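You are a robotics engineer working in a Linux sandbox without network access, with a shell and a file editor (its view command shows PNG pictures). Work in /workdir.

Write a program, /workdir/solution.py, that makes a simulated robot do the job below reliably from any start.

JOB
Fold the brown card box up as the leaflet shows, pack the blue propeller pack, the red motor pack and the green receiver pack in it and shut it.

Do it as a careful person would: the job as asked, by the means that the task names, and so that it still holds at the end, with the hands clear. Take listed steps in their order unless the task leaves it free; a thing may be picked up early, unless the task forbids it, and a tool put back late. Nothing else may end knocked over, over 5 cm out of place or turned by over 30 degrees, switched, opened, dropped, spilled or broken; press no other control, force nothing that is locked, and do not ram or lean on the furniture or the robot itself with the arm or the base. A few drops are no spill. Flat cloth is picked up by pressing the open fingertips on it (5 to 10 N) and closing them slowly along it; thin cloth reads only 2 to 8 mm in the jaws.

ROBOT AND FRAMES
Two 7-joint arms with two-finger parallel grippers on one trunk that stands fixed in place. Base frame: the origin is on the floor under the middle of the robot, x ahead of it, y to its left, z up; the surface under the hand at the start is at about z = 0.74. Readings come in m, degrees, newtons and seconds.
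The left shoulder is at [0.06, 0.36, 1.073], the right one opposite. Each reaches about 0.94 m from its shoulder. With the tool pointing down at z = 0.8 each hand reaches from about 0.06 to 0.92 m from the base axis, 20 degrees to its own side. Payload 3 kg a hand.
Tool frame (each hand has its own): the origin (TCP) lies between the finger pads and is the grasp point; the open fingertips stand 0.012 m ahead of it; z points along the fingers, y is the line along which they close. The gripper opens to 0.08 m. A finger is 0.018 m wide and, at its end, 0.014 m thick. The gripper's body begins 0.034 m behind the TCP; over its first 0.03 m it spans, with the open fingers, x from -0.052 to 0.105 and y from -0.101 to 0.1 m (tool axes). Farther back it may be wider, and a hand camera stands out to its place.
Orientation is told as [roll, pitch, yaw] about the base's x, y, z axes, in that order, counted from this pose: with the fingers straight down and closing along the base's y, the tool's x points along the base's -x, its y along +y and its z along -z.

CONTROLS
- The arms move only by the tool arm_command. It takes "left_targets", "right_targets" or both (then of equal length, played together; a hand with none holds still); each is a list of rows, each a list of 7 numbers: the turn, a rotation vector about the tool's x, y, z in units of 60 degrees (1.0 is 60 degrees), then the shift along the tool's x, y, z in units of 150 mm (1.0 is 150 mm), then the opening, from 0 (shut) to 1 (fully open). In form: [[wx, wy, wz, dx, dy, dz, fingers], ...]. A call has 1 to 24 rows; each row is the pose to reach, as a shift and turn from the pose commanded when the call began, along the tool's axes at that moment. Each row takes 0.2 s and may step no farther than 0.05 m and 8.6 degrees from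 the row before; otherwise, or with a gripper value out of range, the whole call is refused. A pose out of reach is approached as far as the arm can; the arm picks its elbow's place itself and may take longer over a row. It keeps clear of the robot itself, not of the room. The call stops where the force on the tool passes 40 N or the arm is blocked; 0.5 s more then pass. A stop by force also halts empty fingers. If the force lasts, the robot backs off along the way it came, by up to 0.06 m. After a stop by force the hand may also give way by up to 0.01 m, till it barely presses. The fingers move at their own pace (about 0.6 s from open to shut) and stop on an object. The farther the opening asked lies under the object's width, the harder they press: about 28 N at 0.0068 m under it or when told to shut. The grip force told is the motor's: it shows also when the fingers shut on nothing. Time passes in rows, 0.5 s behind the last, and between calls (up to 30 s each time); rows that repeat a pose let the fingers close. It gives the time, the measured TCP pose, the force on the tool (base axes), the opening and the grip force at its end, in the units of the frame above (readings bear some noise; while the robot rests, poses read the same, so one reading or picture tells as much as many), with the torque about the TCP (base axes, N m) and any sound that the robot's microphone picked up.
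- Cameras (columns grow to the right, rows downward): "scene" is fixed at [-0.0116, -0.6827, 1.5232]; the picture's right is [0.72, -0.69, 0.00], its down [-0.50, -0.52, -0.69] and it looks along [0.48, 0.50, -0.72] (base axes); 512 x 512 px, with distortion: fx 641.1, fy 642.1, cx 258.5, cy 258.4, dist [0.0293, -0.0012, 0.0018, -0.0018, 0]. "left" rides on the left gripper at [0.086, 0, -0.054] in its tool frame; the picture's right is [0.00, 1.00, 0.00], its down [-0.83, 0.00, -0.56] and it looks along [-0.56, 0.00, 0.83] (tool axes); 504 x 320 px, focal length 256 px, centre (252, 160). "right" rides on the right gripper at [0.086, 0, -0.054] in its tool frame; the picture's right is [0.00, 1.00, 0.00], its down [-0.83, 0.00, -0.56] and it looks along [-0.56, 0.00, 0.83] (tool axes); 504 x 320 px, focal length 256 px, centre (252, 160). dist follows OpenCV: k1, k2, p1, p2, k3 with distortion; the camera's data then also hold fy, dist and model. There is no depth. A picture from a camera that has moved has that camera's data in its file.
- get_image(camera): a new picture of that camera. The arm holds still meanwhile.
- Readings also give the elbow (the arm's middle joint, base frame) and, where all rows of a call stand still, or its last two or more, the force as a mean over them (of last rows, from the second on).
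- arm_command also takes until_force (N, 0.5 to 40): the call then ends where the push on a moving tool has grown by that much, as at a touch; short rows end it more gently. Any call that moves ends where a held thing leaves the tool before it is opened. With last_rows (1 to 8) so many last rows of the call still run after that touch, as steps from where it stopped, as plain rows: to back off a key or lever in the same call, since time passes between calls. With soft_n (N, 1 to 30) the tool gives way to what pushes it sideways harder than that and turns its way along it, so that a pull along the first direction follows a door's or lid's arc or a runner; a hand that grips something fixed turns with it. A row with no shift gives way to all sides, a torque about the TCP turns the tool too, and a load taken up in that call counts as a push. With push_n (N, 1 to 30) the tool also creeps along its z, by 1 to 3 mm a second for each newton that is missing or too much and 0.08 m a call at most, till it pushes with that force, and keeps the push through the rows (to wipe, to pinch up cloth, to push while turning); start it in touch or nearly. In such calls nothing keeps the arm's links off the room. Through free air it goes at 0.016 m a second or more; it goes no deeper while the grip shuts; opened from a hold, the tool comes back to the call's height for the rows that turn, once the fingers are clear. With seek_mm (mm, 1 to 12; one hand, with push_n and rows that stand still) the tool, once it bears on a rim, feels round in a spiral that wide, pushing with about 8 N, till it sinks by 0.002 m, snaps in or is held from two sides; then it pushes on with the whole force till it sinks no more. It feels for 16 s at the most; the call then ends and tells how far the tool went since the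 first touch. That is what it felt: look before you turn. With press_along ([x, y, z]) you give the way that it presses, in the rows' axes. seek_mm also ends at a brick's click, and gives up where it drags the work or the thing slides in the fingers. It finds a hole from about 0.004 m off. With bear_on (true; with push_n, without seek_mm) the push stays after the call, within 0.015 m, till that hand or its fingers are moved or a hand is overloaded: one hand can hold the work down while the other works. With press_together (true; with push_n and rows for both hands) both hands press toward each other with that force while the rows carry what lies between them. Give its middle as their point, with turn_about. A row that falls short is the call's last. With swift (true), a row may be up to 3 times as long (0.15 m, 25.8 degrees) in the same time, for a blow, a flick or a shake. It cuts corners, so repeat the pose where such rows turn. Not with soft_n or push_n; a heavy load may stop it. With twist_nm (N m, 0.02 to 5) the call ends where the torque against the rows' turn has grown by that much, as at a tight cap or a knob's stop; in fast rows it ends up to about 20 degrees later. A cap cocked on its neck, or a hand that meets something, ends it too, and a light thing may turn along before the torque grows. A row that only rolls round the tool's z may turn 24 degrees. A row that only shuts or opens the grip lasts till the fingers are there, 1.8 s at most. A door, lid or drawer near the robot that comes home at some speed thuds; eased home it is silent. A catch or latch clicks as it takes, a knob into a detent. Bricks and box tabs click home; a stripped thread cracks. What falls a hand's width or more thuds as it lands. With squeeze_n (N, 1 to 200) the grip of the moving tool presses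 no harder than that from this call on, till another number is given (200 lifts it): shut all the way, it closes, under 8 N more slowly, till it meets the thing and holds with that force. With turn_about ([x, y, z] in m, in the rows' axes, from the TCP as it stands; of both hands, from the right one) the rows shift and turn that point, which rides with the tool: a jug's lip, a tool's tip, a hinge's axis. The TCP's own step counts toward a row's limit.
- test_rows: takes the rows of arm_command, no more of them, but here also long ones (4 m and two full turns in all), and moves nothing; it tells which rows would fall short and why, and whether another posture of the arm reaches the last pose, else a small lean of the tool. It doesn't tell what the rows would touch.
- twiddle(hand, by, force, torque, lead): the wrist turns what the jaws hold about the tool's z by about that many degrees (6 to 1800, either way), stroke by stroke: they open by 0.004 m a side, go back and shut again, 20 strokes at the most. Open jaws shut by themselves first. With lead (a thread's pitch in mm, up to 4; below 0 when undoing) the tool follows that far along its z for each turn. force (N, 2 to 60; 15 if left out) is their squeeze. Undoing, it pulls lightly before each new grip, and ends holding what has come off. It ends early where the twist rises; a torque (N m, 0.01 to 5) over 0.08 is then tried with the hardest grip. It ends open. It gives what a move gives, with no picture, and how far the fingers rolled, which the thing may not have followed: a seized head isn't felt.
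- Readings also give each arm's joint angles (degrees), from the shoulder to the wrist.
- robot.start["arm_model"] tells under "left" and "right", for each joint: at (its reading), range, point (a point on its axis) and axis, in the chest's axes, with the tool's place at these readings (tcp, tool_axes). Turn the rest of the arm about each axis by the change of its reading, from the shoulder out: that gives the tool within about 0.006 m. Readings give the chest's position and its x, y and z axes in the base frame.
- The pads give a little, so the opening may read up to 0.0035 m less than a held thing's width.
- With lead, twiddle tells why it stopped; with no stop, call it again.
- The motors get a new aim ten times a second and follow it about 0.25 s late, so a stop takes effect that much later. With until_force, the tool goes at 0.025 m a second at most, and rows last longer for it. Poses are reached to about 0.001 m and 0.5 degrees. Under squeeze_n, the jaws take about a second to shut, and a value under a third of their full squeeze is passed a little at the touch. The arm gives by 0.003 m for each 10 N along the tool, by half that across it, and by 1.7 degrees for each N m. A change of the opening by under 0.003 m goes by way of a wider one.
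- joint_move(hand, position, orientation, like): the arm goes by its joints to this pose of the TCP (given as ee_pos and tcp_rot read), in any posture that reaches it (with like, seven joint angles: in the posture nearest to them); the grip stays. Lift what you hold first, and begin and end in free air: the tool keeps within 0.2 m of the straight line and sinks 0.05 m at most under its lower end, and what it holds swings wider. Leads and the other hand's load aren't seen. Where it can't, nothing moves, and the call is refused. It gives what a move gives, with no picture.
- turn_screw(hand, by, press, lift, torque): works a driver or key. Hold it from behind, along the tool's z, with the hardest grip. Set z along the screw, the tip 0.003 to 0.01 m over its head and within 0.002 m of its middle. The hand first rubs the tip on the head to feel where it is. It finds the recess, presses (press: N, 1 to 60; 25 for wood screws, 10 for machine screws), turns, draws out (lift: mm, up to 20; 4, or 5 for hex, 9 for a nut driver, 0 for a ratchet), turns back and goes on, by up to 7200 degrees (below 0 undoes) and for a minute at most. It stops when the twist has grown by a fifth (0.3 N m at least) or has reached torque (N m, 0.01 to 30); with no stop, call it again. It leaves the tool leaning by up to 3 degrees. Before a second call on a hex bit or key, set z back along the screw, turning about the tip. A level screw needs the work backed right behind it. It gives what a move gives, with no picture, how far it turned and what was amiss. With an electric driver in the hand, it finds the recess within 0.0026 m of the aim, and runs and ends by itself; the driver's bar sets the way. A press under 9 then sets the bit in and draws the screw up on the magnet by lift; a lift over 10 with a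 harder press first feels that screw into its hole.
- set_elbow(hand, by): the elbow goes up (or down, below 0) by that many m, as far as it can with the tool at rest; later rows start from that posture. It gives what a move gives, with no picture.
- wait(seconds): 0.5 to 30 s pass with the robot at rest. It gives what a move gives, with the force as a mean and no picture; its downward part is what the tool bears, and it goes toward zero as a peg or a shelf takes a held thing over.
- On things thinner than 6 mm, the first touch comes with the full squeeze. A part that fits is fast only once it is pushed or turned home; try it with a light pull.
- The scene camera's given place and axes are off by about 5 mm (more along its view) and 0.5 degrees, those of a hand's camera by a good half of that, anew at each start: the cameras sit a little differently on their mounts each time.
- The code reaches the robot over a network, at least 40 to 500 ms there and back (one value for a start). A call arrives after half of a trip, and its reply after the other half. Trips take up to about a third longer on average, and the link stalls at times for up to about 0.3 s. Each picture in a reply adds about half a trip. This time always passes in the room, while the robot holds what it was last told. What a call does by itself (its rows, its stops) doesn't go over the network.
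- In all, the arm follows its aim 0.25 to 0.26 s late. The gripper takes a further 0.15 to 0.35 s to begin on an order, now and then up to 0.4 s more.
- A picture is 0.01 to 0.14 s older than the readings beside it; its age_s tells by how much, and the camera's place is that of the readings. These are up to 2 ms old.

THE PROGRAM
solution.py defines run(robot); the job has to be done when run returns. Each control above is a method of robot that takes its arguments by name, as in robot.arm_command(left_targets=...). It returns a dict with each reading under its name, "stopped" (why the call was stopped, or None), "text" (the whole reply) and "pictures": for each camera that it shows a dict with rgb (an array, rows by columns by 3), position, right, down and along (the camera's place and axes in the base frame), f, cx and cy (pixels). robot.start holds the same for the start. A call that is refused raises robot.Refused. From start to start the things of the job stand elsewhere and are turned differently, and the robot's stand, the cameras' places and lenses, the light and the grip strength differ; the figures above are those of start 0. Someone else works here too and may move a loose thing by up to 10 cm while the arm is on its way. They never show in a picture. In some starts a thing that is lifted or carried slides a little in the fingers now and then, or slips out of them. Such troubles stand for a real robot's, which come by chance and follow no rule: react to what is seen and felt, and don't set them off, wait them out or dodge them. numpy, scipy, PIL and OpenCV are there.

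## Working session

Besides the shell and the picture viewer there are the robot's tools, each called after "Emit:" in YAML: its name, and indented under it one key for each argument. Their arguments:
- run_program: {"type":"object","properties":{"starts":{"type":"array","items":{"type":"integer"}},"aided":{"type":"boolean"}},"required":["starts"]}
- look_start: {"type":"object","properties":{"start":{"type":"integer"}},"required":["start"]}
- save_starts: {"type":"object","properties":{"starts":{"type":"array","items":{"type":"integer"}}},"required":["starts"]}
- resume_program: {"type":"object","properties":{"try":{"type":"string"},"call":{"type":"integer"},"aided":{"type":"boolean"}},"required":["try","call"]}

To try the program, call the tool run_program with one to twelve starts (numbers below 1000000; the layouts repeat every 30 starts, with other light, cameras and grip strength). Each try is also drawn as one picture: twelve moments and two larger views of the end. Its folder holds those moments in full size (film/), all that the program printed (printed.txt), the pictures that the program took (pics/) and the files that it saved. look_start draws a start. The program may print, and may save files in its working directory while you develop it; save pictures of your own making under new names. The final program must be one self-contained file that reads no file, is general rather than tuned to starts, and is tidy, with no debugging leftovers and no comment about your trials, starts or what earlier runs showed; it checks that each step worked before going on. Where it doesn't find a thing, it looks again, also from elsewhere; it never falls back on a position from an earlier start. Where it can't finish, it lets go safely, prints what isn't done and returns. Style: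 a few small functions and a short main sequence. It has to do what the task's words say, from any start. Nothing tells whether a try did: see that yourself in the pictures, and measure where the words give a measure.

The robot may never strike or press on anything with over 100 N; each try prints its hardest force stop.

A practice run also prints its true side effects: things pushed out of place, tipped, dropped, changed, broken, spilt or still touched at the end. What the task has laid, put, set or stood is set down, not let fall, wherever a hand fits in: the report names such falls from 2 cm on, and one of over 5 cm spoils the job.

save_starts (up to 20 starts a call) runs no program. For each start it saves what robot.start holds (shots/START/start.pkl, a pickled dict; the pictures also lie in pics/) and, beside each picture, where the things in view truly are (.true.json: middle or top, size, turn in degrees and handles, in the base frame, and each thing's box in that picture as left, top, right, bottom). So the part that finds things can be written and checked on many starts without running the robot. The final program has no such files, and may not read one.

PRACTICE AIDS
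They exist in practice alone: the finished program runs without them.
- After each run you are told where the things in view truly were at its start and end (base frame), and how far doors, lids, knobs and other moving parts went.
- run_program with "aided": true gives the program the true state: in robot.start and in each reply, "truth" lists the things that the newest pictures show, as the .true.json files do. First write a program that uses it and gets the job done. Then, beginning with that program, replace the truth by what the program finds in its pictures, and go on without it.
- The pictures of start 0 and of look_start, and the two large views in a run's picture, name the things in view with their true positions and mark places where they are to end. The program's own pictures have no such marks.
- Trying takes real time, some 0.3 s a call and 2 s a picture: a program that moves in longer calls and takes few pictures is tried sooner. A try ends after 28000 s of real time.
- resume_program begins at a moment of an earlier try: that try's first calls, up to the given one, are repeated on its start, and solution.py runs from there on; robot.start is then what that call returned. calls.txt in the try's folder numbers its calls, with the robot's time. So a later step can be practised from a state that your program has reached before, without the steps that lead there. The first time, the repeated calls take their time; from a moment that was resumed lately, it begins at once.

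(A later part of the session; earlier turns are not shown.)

```bash
cd /workdir; cat src/fold.py
```

```text
# ---------------------------------------------------------------- folding

CARD, WALL, SIDE_X, WALL_Y, EAR_Y = 3.0, 51.0, 71.5, 86.5, 83.3
INNER_Y, LID, WING_X, WING, FLAP = 144.4, 162.9, 67.2, 43.3, 43.2
ACROSS = {"left": -90, "right": 90}
AWAY = {"left": 1, "right": -1}
OTHER = {"left": "right", "right": "left"}
LANE = {"left": 100, "right": -190}
SIDES, ENDS = ((1, "far"), (-1, "near")), ((1, "front"), (-1, "back"))
SHOULDER = {"left": (60, 360), "right": (60, -360)}
HIGH, GIVE, STARTED = 170.0, 0.37, 13
LEAFLET, TABLE_LEFT, TABLE_BACK = 420.0, 392.0, 185.0


def fingertips(pose):
    return pose.place + 12 * pose.axes[:, 2]


def level(pose, height):
    """The pose straight over or under this one with the fingertips at that height."""
    return pose._replace(place=pose.place + (0, 0, TABLE + height - fingertips(pose)[2]), pace=45)


def raised(pose, height):
    return max(pose._replace(pace=45), level(pose, height), key=lambda choice: choice.place[2])


def drawn_in(box, pose):
    """The pose brought toward the robot till the wrist may rise without meeting the shelf over the table's back."""
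    return pose._replace(place=pose.place - (max(0, pose.place[0] - box.origin[0] - 130), 0, 0))


def travel(arms, box, height=CLEAR, **goals):
    """Brings the hands up, apart and over their new poses, so that they only turn where they are clear of each other."""
    def aside(hand, pose):
        x, y, z = box.local(pose.place)
        return pose._replace(place=box.point(np.clip(x, -20, 80), AWAY[hand] * max(AWAY[hand] * y, abs(LANE[hand])), z))

    paths = {}
    for hand, goal in goals.items():
        low, goal = raised(arms.aim[hand], CLEAR), raised(goal, height)
        start = raised(drawn_in(box, low), height)
        paths[hand] = [arms.shifted(hand, (0, 0, 8), pace=8), low, drawn_in(box, low), start, aside(hand, start), aside(hand, goal), goal]
    arms.both(**paths)


def pinning(spot, z=CARD, gap=80, lean=-22):
    """The pose that touches the card at `spot` and height z, with the wrist leaning out of the way."""
    return spot.tip(0, 0, z + 0.15 * abs(lean), 0, gap, (lean, 0))


def pin(arms, box, hand, touch, ready, force=(0, 0, 28), height=CLEAR):
    """Presses the box down at the pose `touch` till that hand bears `force`, while the other hand comes over the pose `ready`."""
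    travel(arms, box, height, **{hand: touch, OTHER[hand]: ready})
    steps = ((25, 45), (4, 11), (-1, 1.3), (-GIVE * (force[2] - 7), 2.5))
    arms.go(hand, *[touch._replace(place=touch.place + (0, 0, z), pace=pace) for z, pace in steps], rest=2)
    for _ in range(4):
        excess = arms.force(hand) - force
        if (np.abs(excess) > (4, 4, 2.5)).any():
            arms.go(hand, arms.shifted(hand, GIVE * np.clip(excess, -10, 10) * (0.8, 0.8, 1)), rest=2)


def pin_end(arms, box, hand, y, ready, force=28, height=CLEAR, **how):
    pin(arms, box, hand, pinning(box.sub(0, y, ACROSS[hand]), **how), ready, (-2, 0, force), height)


def lowered(pose):
    return [pose._replace(place=pose.place + (0, 0, z), pace=pace) for z, pace in ((18, 45), (4, 8), (0, 2))]


def square_blank(arms, box, goal):
    """Pushes the flat blank sideways to `goal` by its edges, with one finger at each end."""
    front, back = (np.sign(goal.local(box.point(0, y))[0]) for y in (158, -325))
    choices = [(69, -325, 0)] if back > 0 else [(-69, -325, 25), (-130, -105, 25)][:1 if box.fold["near side"] > STARTED else 2]
    spots = {"left": (front * (SIDE_X + 9), 158, -24 * (goal.local(box.point(0, 158))[0] > 40)),
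             "right": max(choices, key=lambda spot: np.linalg.norm(box.point(*spot[:2])[:2] - SHOULDER["right"]))}
    starts = {hand: box.tip(x + 9 * np.sign(x), y + 5 * AWAY[hand], 1.5 + 0.155 * abs(lean), lean=(lean, 0))
              for hand, (x, y, lean) in spots.items()}
    travel(arms, box, **starts)
    arms.both(**{hand: lowered(start) for hand, start in starts.items()})
    arms.both(**{hand: [goal.tip(x, y, 1.5 + 0.155 * abs(lean), lean=(lean, 0), pace=8)] for hand, (x, y, lean) in spots.items()})


def shove_blank(arms, box, way):
    """Pushes the flat blank lengthwise by the end of its flap."""
    def fingers(y, z):
        return box.tip(0, y - WALL_Y - WALL - LID - FLAP, z, ACROSS["right"], 60, (0, -4), (-9, 0), 12)

    travel(arms, box, left=box.tip(0, 200, HIGH), right=fingers(-10, 0))
    arms.go("right", *lowered(fingers(-10, 2.5)), rest=1)
    height = 2.5
    for y in (*np.linspace(-6, way, 2 + int(way / 30)), way - 8):
        height += np.clip(max(TABLE + 1.3 - fingertips(arms.pose("right"))[2], GIVE * (arms.force("right")[2] - 3)), -1.5, 1.5)
        arms.go("right", fingers(y, height), rest=1)


def lift_edge(arms, hand, hinge, finger, length, force):
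    """Slides a fingertip up to a flat panel's free edge, pushes it toward its crease and lifts it by friction.

    `finger` makes a pose of the tip's distance from the crease and its height.  Tells whether the edge was felt up to the top.
    """
    def go(*steps):
        poses = [finger(x, z)._replace(pace=pace) for x, z, pace in steps]
        arms.go(hand, *[pose._replace(place=pose.place + (0, 0, low)) for pose in poses], rest=2)
        return arms.force(hand) @ hinge.axes

    depth, low = -7.5, 1.5
    push, _, bearing = go((length + 6, 20, 45), (length + 6, 3, 8), (length + 6, 0, 1.5))
    while push < force:
        depth, low = depth + 1.5, low + np.clip(max(GIVE * (bearing - 2.5), TABLE + 0.8 - fingertips(arms.pose(hand))[2]), -1.5, 1.5)
        if depth > 22:
            raise Trouble("the card's edge was not felt")
        push, _, bearing = go((length - depth, 0, 1.5))
    arc = [polar(length, tilt) - (depth - np.interp(tilt, (20, 50), (0, push / 3.5 - 2)), 0) for tilt in np.linspace(3, 50, 14)]
    return go(*[(x, z, 40) for x, z in arc])[0] > 3


def crack(arms, box, hand, touch, hinge, yaw, length, force):
    """Starts a fold with the side of the shut fingers while the other hand pins the card, and tells whether it was felt to give."""
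    def finger(x, z):
        return hinge.tip(x, 0, z, yaw, 0, (np.clip(z / 2 - 4, -2, 12), 0), (polar(9, yaw)[0], 0), 6)

    pin(arms, box, OTHER[hand], touch, finger(length + 6, 0), hinge.axes @ (-force / 3, 0, 30))
    felt = lift_edge(arms, hand, hinge, finger, length, force)
    arms.go(hand, *[finger(*polar(length, tilt) - (0, 2)) for tilt in np.linspace(50, 15, 7)], finger(length + 8, 10))
    return felt


def crack_across(arms, box, side, x, y, length):
    """Starts a fold at the far or the near side, pinning the card in line with the push."""
    if side > 0:
        return crack(arms, box, "right", pinning(box.sub(-35, y + 25), lean=-20), box.sub(x, y - 20), 0, length, 16)
    return crack(arms, box, "left", pinning(box.sub(35, y - 25), lean=25), box.sub(-x, y + 20, 180), 180, length, 16)


def crease(arms, box, hand, touch, side, hinge, y, length, angle, lean=0):
    """Folds a started panel at one side over to `angle` with a finger's pad, and lets it spring back."""
    def pad(x, z, pace=40):
        return box.tip(side * (hinge + x - 25), y, z + 0.15 * lean, ACROSS[hand], 50, (0, lean * AWAY[hand]), pace=pace)

    def pushing(tilt, pace=8):
        along = polar(length - 1.2, tilt) - (0, 10.8) if tilt < 90 else polar(length - 12, tilt)
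        return pad(*along + polar(CARD / 2, tilt - 90) + (0, CARD / 2), pace)

    pin(arms, box, OTHER[hand], touch, pad(length + 5, 0))
    arms.go(hand, pad(length + 5, 26), pad(length + 5, 7, 8))
    for part in np.array_split(np.arange(angle, 16, -8)[::-1], 2):
        arms.go(hand, *[pushing(tilt) for tilt in part], rest=1)
    arms.go(hand, pad(12, length - 8, 12), pad(12, 70))


def start_side(arms, box, side):
    return crack_across(arms, box, side, SIDE_X, 0, WALL)


def fold_side(arms, box, side):
    crease(arms, box, "left", pinning(box.sub(0, -155, ACROSS["right"])), side, SIDE_X, 20, WALL, 130)


def fold_ear(arms, box, side, end):
    """Sweeps one ear round and then pinches it toward its side wall, so that it comes to rest square."""
    def jaws(x, y, gap, z=35, pace=40):
        return box.tip(side * x, end * y, z, ACROSS[hand], gap, (0, 10 * AWAY[hand]), pace=pace)

    def behind(angle, z=35):
        hinge, radius = np.interp(angle, (110, 130), (78, SIDE_X)), np.interp(angle, (25, 70), (48, 40))
        along, facing = polar(1, 90 + angle), polar(1, angle)
        x, y = (hinge, EAR_Y) + radius * along + (CARD / 2 + np.abs(facing) @ (7, 9)) * facing
        gap = np.interp(angle, (35, 88, 108, 128, 145, 165), (0, 60, 60, 46, 33, 20))
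        return jaws(x + 7 + gap / 2, y, gap, z)

    hand, pinned = ("left", -155) if end > 0 else ("left", -250) if side < 0 else ("right", 177)
    pin_end(arms, box, OTHER[hand], pinned, jaws(117, 131, 0))
    arms.go(hand, jaws(117, 131, 0, pace=20), jaws(97, 131, 0, pace=10), *map(behind, (5, 20, 35, *np.linspace(41, 88, 9))), rest=2)
    arms.go(hand, *map(behind, np.linspace(94, 160, 12)), *[jaws(68, 47, gap) for gap in (20, 20, 15)], rest=2)
    arms.go(hand, *map(behind, np.linspace(155, 85, 8)), behind(85), behind(85, z=85))


def raise_front(arms, box):
    """Stands the front wall up by its far edge and lets it spring back."""
    def finger(y, z, lean=0, pace=8):
        return box.tip(0, y, z, ACROSS["left"], 0, (0, lean), (-9, 0), pace)

    def around(radius, angle, lower=0):
        return finger(*(WALL_Y, CARD / 2 - lower) + polar(radius, angle), np.interp(angle, (25, 55, 95), (0, 15, 36)), 16)

    crack(arms, box, "left", pinning(box.sub(0, -22, ACROSS["right"]), lean=-10), box.sub(0, 133, 90), 180, 61, 8)
    arms.go("left", finger(199, 7), finger(187, 10), *[around(np.interp(a, (15, 25, 40), (102, 98, 97)), a, 12) for a in range(17, 56, 3)], rest=1)
    arms.go("left", *[around(86, a) for a in range(54, 115, 5)], rest=1)
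    arms.go("left", *[around(90, a) for a in (100, 85, 70, 55)], finger(170, 70, 15, 16), finger(175, 110, 0, 16))


def on_ears(box, angle, over=0, pace=4):
    """The right hand's pose on the two back ears when the side walls stand at that angle."""
    x, z = polar(42, angle) + polar(45, angle + 90)
    return box.tip(0, -84, z + over - np.interp(angle, (60, 90), (1.5, 3)), ACROSS["right"], 2 * (SIDE_X + x - 14), (0, -20), pace=pace)


def hold_sides(arms, box):
    """Draws both back ears down and together till the side walls stand upright."""
    arms.go("right", on_ears(box, 60, 16, 15), *[on_ears(box, angle) for angle in np.linspace(60, 90.5, 14)], rest=3)
    _, y, z = box.local(fingertips(arms.pose("right")))
    if arms.force("right")[2] < 6 or abs(z - 0.36 * (y + EAR_Y) - 45.4) > 2.5:
        raise Trouble("the side walls did not come upright")


def lock_front(arms, box):
    """Rolls the front wall over the ears and presses its tabs home, while the right hand holds the side walls upright."""
    def jaws(inner, outer, z, pace=8):
        return box.tip(0, (inner + outer) / 2, z, 0, outer - inner, pace=pace)

    def leading(y, z):
        return jaws(y + 14, y + 74, z)

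    travel(arms, box, 110, left=leading(165, 0), right=on_ears(box, 60))
    hold_sides(arms, box)
    arms.go("left", leading(165, 85), leading(143, 80), *[leading(*(WALL_Y, 1.5) + polar(107 - a / 5, a)) for a in range(55, 91, 7)], rest=1)
    arms.go("left", *[leading(*p) for p in ((75, 90), (62, 89), (50, 87), (40, 83), (31, 76), (26, 68), (25, 61), (25, 56))], rest=1)
    for steps in (((41.5, 95, 48), (45, 93, 41), (50, 91, 35), (54, 90, 28), (54, 90, 20), (54, 90, 13)),
                  ((59, 90, 13), (64, 90, 13), (69, 90, 13), (74, 90, 13), (78, 89, 13), (83.3, 83.3, 13))):
        arms.go("left", *[jaws(*step) for step in steps for _ in range(2)], rest=2)
    arms.clicks, y = 0, box.local(arms.pose("left").place)[1]
    for gap, z in ((9.4, 12), (9.4, 5), (9.4, 1), (0, 4), (9.6, 1), (9.6, -2), (0, 4), (10, 1), (12, -2)):
        if arms.clicks < 2:
            y += np.clip(0.25 * (arms.force("left") @ box.axes[:, 1] + 2), -2, 2)
            arms.go("left", jaws(y - gap / 2, y + gap / 2, z, 1.5), rest=3)
    arms.go("left", jaws(y - 14, y + 14, 8), rest=3, squeeze_n=200)
    if arms.clicks < 2:
        raise Trouble("the front wall's tabs did not click home")


def slide(arms, box, goal):
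    """Draws the tray to `goal` by its front wall."""
    def jaws(frame, gap, pace=40):
        return frame.tip(0, EAR_Y, 30, 0, gap, pace=pace)

    travel(arms, box, left=jaws(box, 36))
    arms.go("left", jaws(box, 36, 15))
    if not 5 < arms.grip("left", 0, 15) < 16:
        raise Trouble("the front wall is not in the fingers")
    arms.go("left", jaws(goal, 0, 12), rest=2)
    arms.grip("left", 36)


def start_wing(arms, box, side):
    return crack_across(arms, box, side, WING_X, -236, WING)


def fold_wing(arms, box, side):
    if side > 0:
        crease(arms, box, "right", pinning(box.sub(0, -81, ACROSS["left"]), 49, lean=-18), 1, WING_X, -255, WING, 177, 15)
    else:
        crease(arms, box, "left", pinning(box.sub(0, -330, ACROSS["right"]), gap=70), -1, WING_X, -215, WING, 177, 17)


def lid_point(wall, lid, along, across=0):
    """Where (y, z) a point of the lid is, with the back wall and the lid folded by these angles."""
    y, z = (WALL_Y, CARD / 2) + polar(WALL, wall) + polar(along, wall + lid) + polar(across, wall + lid + 90)
    return -y, z


def lift_lid(arms, box):
    """Lifts the lid off the table by its far wing."""
    def jaws(angle, gap, across=14, pace=15):
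        return box.tip(WING_X, *lid_point(angle, 0, 125, across), ACROSS["right"], gap, (0, angle - 20), pace=pace)

    pin_end(arms, box, "left", 76, jaws(0, 40), 26, z=54, lean=-30)
    arms.go("right", jaws(0, 40), rest=1)
    if not 1 < arms.grip("right", 0, 12) < 6:
        raise Trouble("the wing is not in the fingers")
    arms.go("right", *[jaws(angle, 0) for angle in (*range(4, 61, 4), 52, 44, 36, 28, 20)], rest=1)
    arms.grip("right", 30)
    arms.go("right", jaws(20, 30, CLEAR, 30))


def raise_back(arms, box):
    """Takes the flap between the fingers, stands the back wall up by it and then creases it."""
    def fork(wall, lid, flap, heading, gap=6, out=-14, pace=15):
        y, z = lid_point(wall, lid, LID + polar(28, flap)[0], polar(28, flap)[1]) + polar(out, 180 - heading)
        return box.tip(30, y, z, 0, gap, (0, heading - 90), pace=pace)

    def turned(wall, lid, heading, **how):
        return fork(wall, lid, heading - wall - lid, heading, **how)

    wall, lid, flap = (box.fold[name] for name in ("back wall", "lid", "flap"))
    pin_end(arms, box, "left", 76, fork(wall, lid, flap, 55, 56, 70), 26, 140, z=54, lean=-36)
    arms.go("right", fork(wall, lid, flap, 55, 56, 70, 40), fork(wall, lid, flap, 55, 56), rest=1)
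    arms.go("right", *[fork(wall + (45 - wall) * k, lid + (8 - lid) * k, flap, 55, 56 - 50 * k) for k in np.linspace(0, 1, 12)], rest=2)
    arms.go("right", *[turned(a, 10, max(55, a - 5)) for a in np.linspace(48, 92, 12)], rest=2)
    arms.go("right", *[turned(a, 8, 87 + (92 - a) * 0.62) for a in np.linspace(88, 24, 12)], rest=2)
    arms.go("right", *[turned(a, 8, 110) for a in (30, 36, 42, 48, 54)], rest=1)
    arms.go("right", *[turned(a, 4, a + 55) for a in (48, 42, 36)], turned(32, 2, 87, gap=50), rest=2)
    arms.go("right", turned(32, 2, 87, gap=50, out=50, pace=30))


def on_lid(box, wall, lid, along=151, across=-CARD / 2, pace=16):
    """The right hand's pose with its fingertips on the outside of the lid."""
    return box.tip(0, *lid_point(wall, lid, along, across), ACROSS["right"], 64, (0, -50), (-9, 0), pace)


def swing_lid(arms, box):
    """Pushes the lid up and over with the right hand, and holds it ajar."""
    wall = box.fold["back wall"] - 8
    behind = on_lid(box, wall + 8, 0, 250, 25, 40)
    pin_end(arms, box, "left", 78, behind, 18, 180, z=54, lean=-38)
    arms.go("right", behind, on_lid(box, wall, 0, 215, pace=30), on_lid(box, wall, 0), rest=1)
    arms.go("right", *[on_lid(box, a, np.interp(a, (35, 55), (0, 10))) for a in np.linspace(wall, 91, 16)],
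            *[on_lid(box, 91, a) for a in np.linspace(14, 42, 8)], rest=1)
    arms.go("left", arms.shifted("left", box.axes @ (0, 8, 10), pace=6), arms.shifted("left", box.axes @ (0, 70, 30), pace=20),
            box.tip(0, 170, 150, 0, 30, (0, 34)))
    arms.go("right", *[on_lid(box, 91, a, pace=8) for a in np.linspace(46, 61, 5)], rest=1)


def tuck_flap(arms, box):
    """Takes the lid over with the left hand, bends the flap in behind the front wall and presses the lid shut."""
    def astride(lid, flap, lever=22, tilt=52, pace=5):
        y, z = lid_point(90, lid, *(LID, 0) + polar(lever, flap) + polar(CARD / 2, flap - 90))
        return box.tip(0, y, z, 0, 30, (0, tilt + lid - 90), (0, 15), pace)

    def pressing(lid, lean=8, gap=60, pace=4):
        return box.tip(0, *lid_point(90, lid, 138, -CARD / 2), 0, gap, (0, lean), (0, -gap / 2), pace)

    def backing(away, z=47, pace=5):
        return box.tip(0, -WALL_Y - away, z, ACROSS["right"], 64, (0, -32), (-9, 0), pace)

    arms.go("left", astride(52, 49, 32, 72, 30), astride(62, 52, 30, 62), rest=1)
    arms.go("right", on_lid(box, 91, 61, 120, -20), backing(20, 117, 30), backing(20, pace=20), backing(0), rest=1)
    arms.go("left", *[astride(62 + 3 * k, 52 + 54 * k, 30 - 8 * k, 62 - 10 * k) for k in np.linspace(0.1, 1, 10)], rest=2)
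    arms.go("left", *[astride(lid, 106, pace=3) for lid in (69, 73, 77)], rest=2)
    arms.go("left", pressing(77, 24, 32), pressing(77, 8, 36), pressing(77), pressing(83, pace=3), pressing(89.5, pace=2), rest=2)
    arms.both(left=[pressing(80, pace=3)], right=[backing(15, pace=3)])
```

```bash
cd /workdir; cat src/main.py
```

```text
# ---------------------------------------------------------------- packing

GRIP_Z, CARRY_Z = 10, 76
GRIPPER = vec(*[(x, y, -34) for x in (-30, 30) for y in (-102, -50, 50, 102)], (-52, 0, -70), (105, -20, -40), (105, 20, -40))
Hold = namedtuple("Hold", "shift turn width")


def outline(spot):
    """Points over the rectangle that something covers on the table."""
    return vec(*[spot.point(x * spot.size[0], y * spot.size[1]) for x, y in product(np.linspace(-0.5, 0.5, 5), repeat=2)])


def distances(points, spot):
    """How far each point lies outside of that rectangle."""
    return (np.abs(spot.local(points)[:, :2]) - np.divide(spot.size[:2], 2)).max(axis=1)


def hand_at(spot, hold):
    return spot.sub(hold.shift, 0, hold.turn, (18, hold.width + 46))


def room(eyes, pack, spot, hold):
    """How much room the left hand has when it holds the pack so at that spot."""
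    hand = hand_at(spot, hold)
    if not -150 < (hand.yaw + 180) % 360 - 180 < 66:
        return -100
    pose = hand.tip(0, 0, GRIP_Z)
    x, y, z = eyes.leaflet.local(pose.place + GRIPPER @ pose.axes.T).T
    taken = np.vstack([outline(hand), outline(spot)])
    walls = distances(outline(hand), eyes.box.sub(0, 0, 0, (2 * SIDE_X, 2 * WALL_Y)))
    return min(np.maximum(0.5 * z - 0.866 * x, np.abs(y) - LEAFLET / 2).min(), TABLE_BACK - x.max(),
               np.linalg.norm(pose.place[:2] - SHOULDER["left"]) - 295, max(8 + walls.min(), 4 - walls.max()),
               *[10 + distances(taken, at).min() for other, at in eyes.packs.items() if other != pack])


def best_hold(eyes, pack):
    spot = eyes.packs[pack]
    length, width, _ = spot.size
    holds = [Hold(shift, turn, width) for shift in (0, -length / 4, length / 4) for turn in (0, 180)]
    holds += [Hold(0, turn, length) for turn in (90, -90) if length < 60]
    return max(holds, key=lambda hold: min(20, room(eyes, pack, spot, hold)) - abs(hold.shift) / 4 - hold.width / 8
               - 8 * eyes.hindered[pack, hold.shift, hold.width])


def holds_it(arms, hold):
    return abs(arms.pose("left").gap - hold.width) < 7


def find_pack(arms, eyes, pack):
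    """Looks for a pack from high over several parts of the table."""
    beside = max(60, eyes.leaflet.origin[1] + 300 - eyes.box.origin[1])
    for y, lean in ((beside, 10), (beside, 24), (60, 20), (beside + 70, 14)):
        view = work_line(eyes).tip(20, y, 240, 0, 80, (lean, 0))
        arms.go("left", raised(arms.aim["left"], CARRY_Z + 20), level(view, CARRY_Z + 60), view, rest=1)
        if eyes.see_pack(pack):
            return
    raise Trouble(f"the {pack.name} was not found")


def pick(arms, eyes, pack):
    """Comes over a pack, looks whether it is still there, grips it and lifts it."""
    for _ in range(4):
        spot = eyes.packs[pack]
        over = hand_at(spot, best_hold(eyes, pack)).tip(0, 0, CARRY_Z, gap=80)
        arms.go("left", raised(arms.aim["left"], CARRY_Z), drawn_in(eyes.box, over), over, rest=1)
        if not eyes.see_pack(pack):
            find_pack(arms, eyes, pack)
        if np.linalg.norm(eyes.packs[pack].origin - spot.origin) < 15:
            break
    else:
        raise Trouble(f"the {pack.name} does not keep its place")
    hold = best_hold(eyes, pack)
    hand, gap = hand_at(eyes.packs[pack], hold), min(80, hold.width + 14)
    arms.go("left", *[hand.tip(0, 0, z, gap=gap, pace=pace) for z, pace in ((CARRY_Z, 40), (66, 10), (30, 20))], rest=1)
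    if arms.move(left=[hand.tip(0, 0, GRIP_Z, gap=gap, pace=5)], rest=1, until_force=10):
        eyes.hindered[pack, hold.shift, hold.width] += 1
        raise Trouble(f"the fingers met something on their way round the {pack.name}")
    arms.grip("left", 0)
    if holds_it(arms, hold):
        arms.go("left", level(arms.aim["left"], 36)._replace(pace=10))
    if not holds_it(arms, hold):
        raise Trouble(f"the {pack.name} is not in the fingers")
    return hold


def set_down(arms, eyes, pack, hold, spot, height):
    """Carries the held pack at `height` to the spot, lowers it till it stands, lets go and looks where it is."""
    def at(z, pace):
        return hand_at(spot, hold).tip(0, 0, z, pace=pace)

    arms.go("left", raised(arms.aim["left"], height)._replace(pace=20), at(height, 25), rest=1)
    if not holds_it(arms, hold):
        raise Trouble(f"the {pack.name} slipped out of the fingers")
    arms.move(left=[at(GRIP_Z + 14, 10), at(GRIP_Z - 2, 3)], rest=1, until_force=6)
    arms.grip("left", hold.width + 7)
    arms.go("left", raised(arms.aim["left"], CARRY_Z)._replace(pace=20))
    if not eyes.see_pack(pack):
        find_pack(arms, eyes, pack)


def in_tray(eyes, pack):
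    """Whether the pack lies on the tray's floor, clear of the lid's wings and flap and of the room that the next packs need."""
    floor, corners = eyes.box.sub(0, -3, 0, (127, 152)), outline(eyes.packs[pack])
    needed = [eyes.box.sub(*later.berth, 0, vec(*later.size) + (0, 30, 0)) for later in PACKS[PACKS.index(pack) + 1:]
              if distances(outline(eyes.packs[later]), floor).max() > 0]
    return distances(corners, floor).max() < 0 and all(distances(corners, spot).min() > 0 for spot in needed)


def stow(arms, eyes, pack):
    """Lays a pack in its berth; a long one that had to be taken by its ends goes to the tray's middle first, for a new grip."""
    arms.go("right", eyes.box.tip(40, -350, HIGH + 45, 0, 80, (24, -10)))
    hold = pick(arms, eyes, pack)
    place = pack.berth if hold.width < 50 else (0, 0)
    set_down(arms, eyes, pack, hold, eyes.box.sub(*place, -hold.turn, eyes.packs[pack].size), CARRY_Z)


def in_the_way(spot, lane):
    return any(distances(outline(spot), part).min() < 0 for part in lane)


def put_aside(arms, eyes, pack, lane):
    """Moves a pack to a free spot beside the leaflet where each pack can still be gripped."""
    def ease(spot):
        eyes.packs[pack] = spot
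        return sum(min(17, room(eyes, each, at, hold if each == pack else best_hold(eyes, each))) for each, at in eyes.packs.items())

    hold, start = pick(arms, eyes, pack), eyes.packs[pack]
    spots = [eyes.leaflet.sub(x, y, yaw - hold.turn, start.size)
             for yaw, x, y in product((-90, 0), range(50, -121, -10), range(280, 381, 10))]
    spots = [spot for spot in spots if not in_the_way(spot, lane) and eyes.leaflet.local(outline(spot))[:, 1].max() < TABLE_LEFT]
    eyes.packs[pack] = max(spots, key=ease, default=start)
    set_down(arms, eyes, pack, hold, eyes.packs[pack], CARRY_Z if eyes.box.fold["far side"] > STARTED else 42)


def clear_lane(arms, eyes, goal, parts):
    """Tells whether the box's way to `goal` is free, or else moves a pack out of it; `parts` are the room that the box needs."""
    way = ((eyes.box.toward(goal, 0.5), 44), (goal, 0))
    lane = [frame.sub(0, 0, 0, np.subtract(part, less)) for frame, less in way for part in parts]
    for pack in sorted(PACKS, key=lambda pack: -eyes.packs[pack].origin[0]):
        if in_the_way(eyes.packs[pack], lane):
            put_aside(arms, eyes, pack, lane)
            return False
    return True


# ---------------------------------------------------------------- the job

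BLANK_ROOM, TRAY_ROOM = ((275, 312), (205, 456)), ((190, 256),)


def work_line(eyes):
    """The box's place brought onto the line, in front of the leaflet, along which the hands have room all round it."""
    return Frame(eyes.leaflet.origin[0] - 188, eyes.box.origin[1], 0)


def blank_goal(eyes):
    """Where both arms reach all round the blank, and it needs the least room from the packs."""
    x = work_line(eyes).origin[0]
    corners = np.vstack([outline(spot) for spot in eyes.packs.values()])
    free = min(corners[np.abs(corners[:, 0] - x) < 105, 1], default=1000) - 234
    return Frame(x, max(np.interp(x, (366, 414, 464, 514), (-90, -150, -180, -160)), min(eyes.box.origin[1], free, -20)), 0)


def blank_error(eyes):
    goal = blank_goal(eyes)
    return max(abs(goal.local(eyes.box.point(0, y))[0]) for y in (158, -325)), goal.local(eyes.box.origin)[1]


def blank_placed(eyes):
    (across, along), slack = blank_error(eyes), 3 if eyes.box.fold["far side"] > STARTED else 1
    return eyes.box.fold["front wall"] > 20 or (across < 7 * slack and -12 * slack < along < 8 * slack)


def place_blank(arms, eyes):
    box, goal, (across, along) = eyes.box, blank_goal(eyes), blank_error(eyes)
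    if not clear_lane(arms, eyes, goal, BLANK_ROOM):
        return
    if across < 20 and along < -12:
        shove_blank(arms, box, -along)
    else:
        square_blank(arms, box, goal.sub(0, min(along, 0)))


def tray_goal(eyes):
    """Where both arms reach the lid."""
    x = work_line(eyes).origin[0]
    return Frame(x, max(np.interp(x, (380, 410, 464, 514), (15, -90, -100, -70)), eyes.box.origin[1]), 0)


def tray_placed(eyes):
    error = max(np.linalg.norm(tray_goal(eyes).local(eyes.box.point(0, y)) - (0, y, 0)) for y in (0, -300))
    return eyes.box.fold["back wall"] > 25 or error < (30 if eyes.box.fold["far wing"] > STARTED else 14)


def place_tray(arms, eyes):
    goal = tray_goal(eyes)
    if clear_lane(arms, eyes, goal, TRAY_ROOM):
        slide(arms, eyes.box, goal)


def shut(arms, eyes):
    swing_lid(arms, eyes.box)
    if not eyes.see_box({"back wall": 91, "lid": 61}, ["left"]):
        raise Trouble("the box was not seen with its lid ajar")
    tuck_flap(arms, eyes.box)


Step = namedtuple("Step", "name act done expect tries", defaults=[{}, 3])


def folding(act, args, least, expect, tries=3):
    """A step that is done once the first panel in `expect` stands at that angle at least."""
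    panel = next(iter(expect))
    return Step(f"fold the {panel} to {expect[panel]} degrees", lambda arms, eyes: act(arms, eyes.box, *args),
                lambda eyes: eyes.box.fold[panel] > least, expect, tries)


TRAY = [Step("lay the blank straight", place_blank, blank_placed, tries=12),
        *[folding(start_side, [side], STARTED, {f"{name} side": 19}) for side, name in SIDES],
        *[folding(fold_side, [side], 50, {f"{name} side": 63}) for side, name in SIDES],
        *[folding(fold_ear, [side, end], 60, {f"{name} {part} ear": 90}) for end, part in ENDS for side, name in SIDES[::-1]],
        folding(raise_front, [], 35, {"front wall": 47, "wall top": 17, "inner wall": 4})]
LOCK = [folding(lock_front, [], 82, {"front wall": 90, "wall top": 85, "inner wall": 95, "far side": 90, "near side": 90}, 1)]
COVER = [Step("draw the tray along", place_tray, tray_placed, tries=7),
         *[folding(start_wing, [side], STARTED, {f"{name} wing": 19}) for side, name in SIDES],
         *[folding(fold_wing, [side], 70, {f"{name} wing": 90}) for side, name in SIDES],
         folding(lift_lid, [], 6, {"back wall": 12}),
         folding(raise_back, [], 25, {"back wall": 33, "flap": 49})]
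PACKING = [Step(f"pack the {pack.name}", partial(stow, pack=pack), partial(in_tray, pack=pack), tries=5) for pack in PACKS]
SHUTTING = [Step("shut the lid", shut, lambda eyes: eyes.box.fold["lid"] > 82, {"back wall": 88, "lid": 91, "flap": 87})]


def let_go(arms):
    """Sets down a pack that is still held, and opens the fingers a little where they hold something."""
    if arms.aim["left"].gap == 0 and arms.pose("left").gap > 14:
        arms.move(left=[level(arms.aim["left"], GRIP_Z - 2)._replace(pace=8)], until_force=6)
    for hand in HANDS:
        gap = arms.pose(hand).gap
        arms.move(**{hand: [arms.shifted(hand, gap=min(80, gap + 14) if gap > 0.8 else 0)]}, rest=1, squeeze_n=200)


def stand_back(arms, eyes, lid_up=False, higher=0):
    """Brings the hands to where their cameras see the whole box."""
    line, (height, view) = work_line(eyes), (HIGH + 20, HIGH + 45) if lid_up else (CLEAR, HIGH)
    travel(arms, line, height, **{hand: line.tip(22, LANE[hand], view + higher, 0, 80, (24, 0)) for hand in HANDS})


def look_over(arms, eyes, expect):
    """Stands back and looks at the box, if need be again and from higher up."""
    for higher in (0, 10, 70, 130):
        try:
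            stand_back(arms, eyes, max(eyes.box.fold["back wall"], expect.get("back wall", 0)) > 6, higher)
            if eyes.see_box(expect):
                return
        except Trouble as trouble:
            print(f"While standing back: {trouble}")
    raise Trouble("the box was not found")


def work(arms, eyes, steps):
    """Does the first step that is not done yet and looks at the outcome, unless it was felt, till all are done."""
    tries = Counter()
    while step := next((step for step in steps if not step.done(eyes)), None):
        tries[step.name] += 1
        if tries[step.name] > step.tries:
            raise Trouble(f"could not {step.name}")
        try:
            felt = step.act(arms, eyes)
        except Trouble as trouble:
            print(f"While trying to {step.name}: {trouble}")
            felt = let_go(arms)
        eyes.believe(eyes.folded(step.expect if felt else {}))
        look_over(arms, eyes, {} if felt else step.expect)


def survey(arms, eyes):
    """Finds the things from high up, and then views the blank from two more ways with each hand to set the cameras right."""
    for y in (-60, -10, -110, -60):
        high = {hand: Frame(390, y, 0).tip(0, 1.15 * LANE[hand], 290, 0, 80, (20, 0)) for hand in HANDS}
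        arms.both(**{hand: [arms.shifted(hand, (420 - arms.aim[hand].place[0], 0, 0)), high[hand]] for hand in HANDS}, rest=1)
        if not eyes.find_things(views := eyes.views()):
            continue
        arms.both(**{hand: [work_line(eyes).tip(25, LANE[hand], HIGH - 30, ACROSS[hand], 80)] for hand in HANDS}, rest=1)
        views += eyes.views()
        stand_back(arms, eyes)
        if eyes.find_things(views + eyes.views()):
            break
    else:
        raise Trouble("the blank and the leaflet were not found")
    for pack in PACKS:
        if pack not in eyes.packs:
            find_pack(arms, eyes, pack)


def run(robot):
    arms = Arms(robot)
    eyes = Eyes(arms)
    try:
        survey(arms, eyes)
        for steps in (TRAY, LOCK, COVER, PACKING, SHUTTING):
            work(arms, eyes, steps)
        print("The box is folded, packed and shut.")
    except (Trouble, robot.Refused) as trouble:
        let_go(arms)
        arms.move(**{hand: [raised(arms.aim[hand], CLEAR + 30)] for hand in HANDS})
        print("The job is not finished:", trouble)
```

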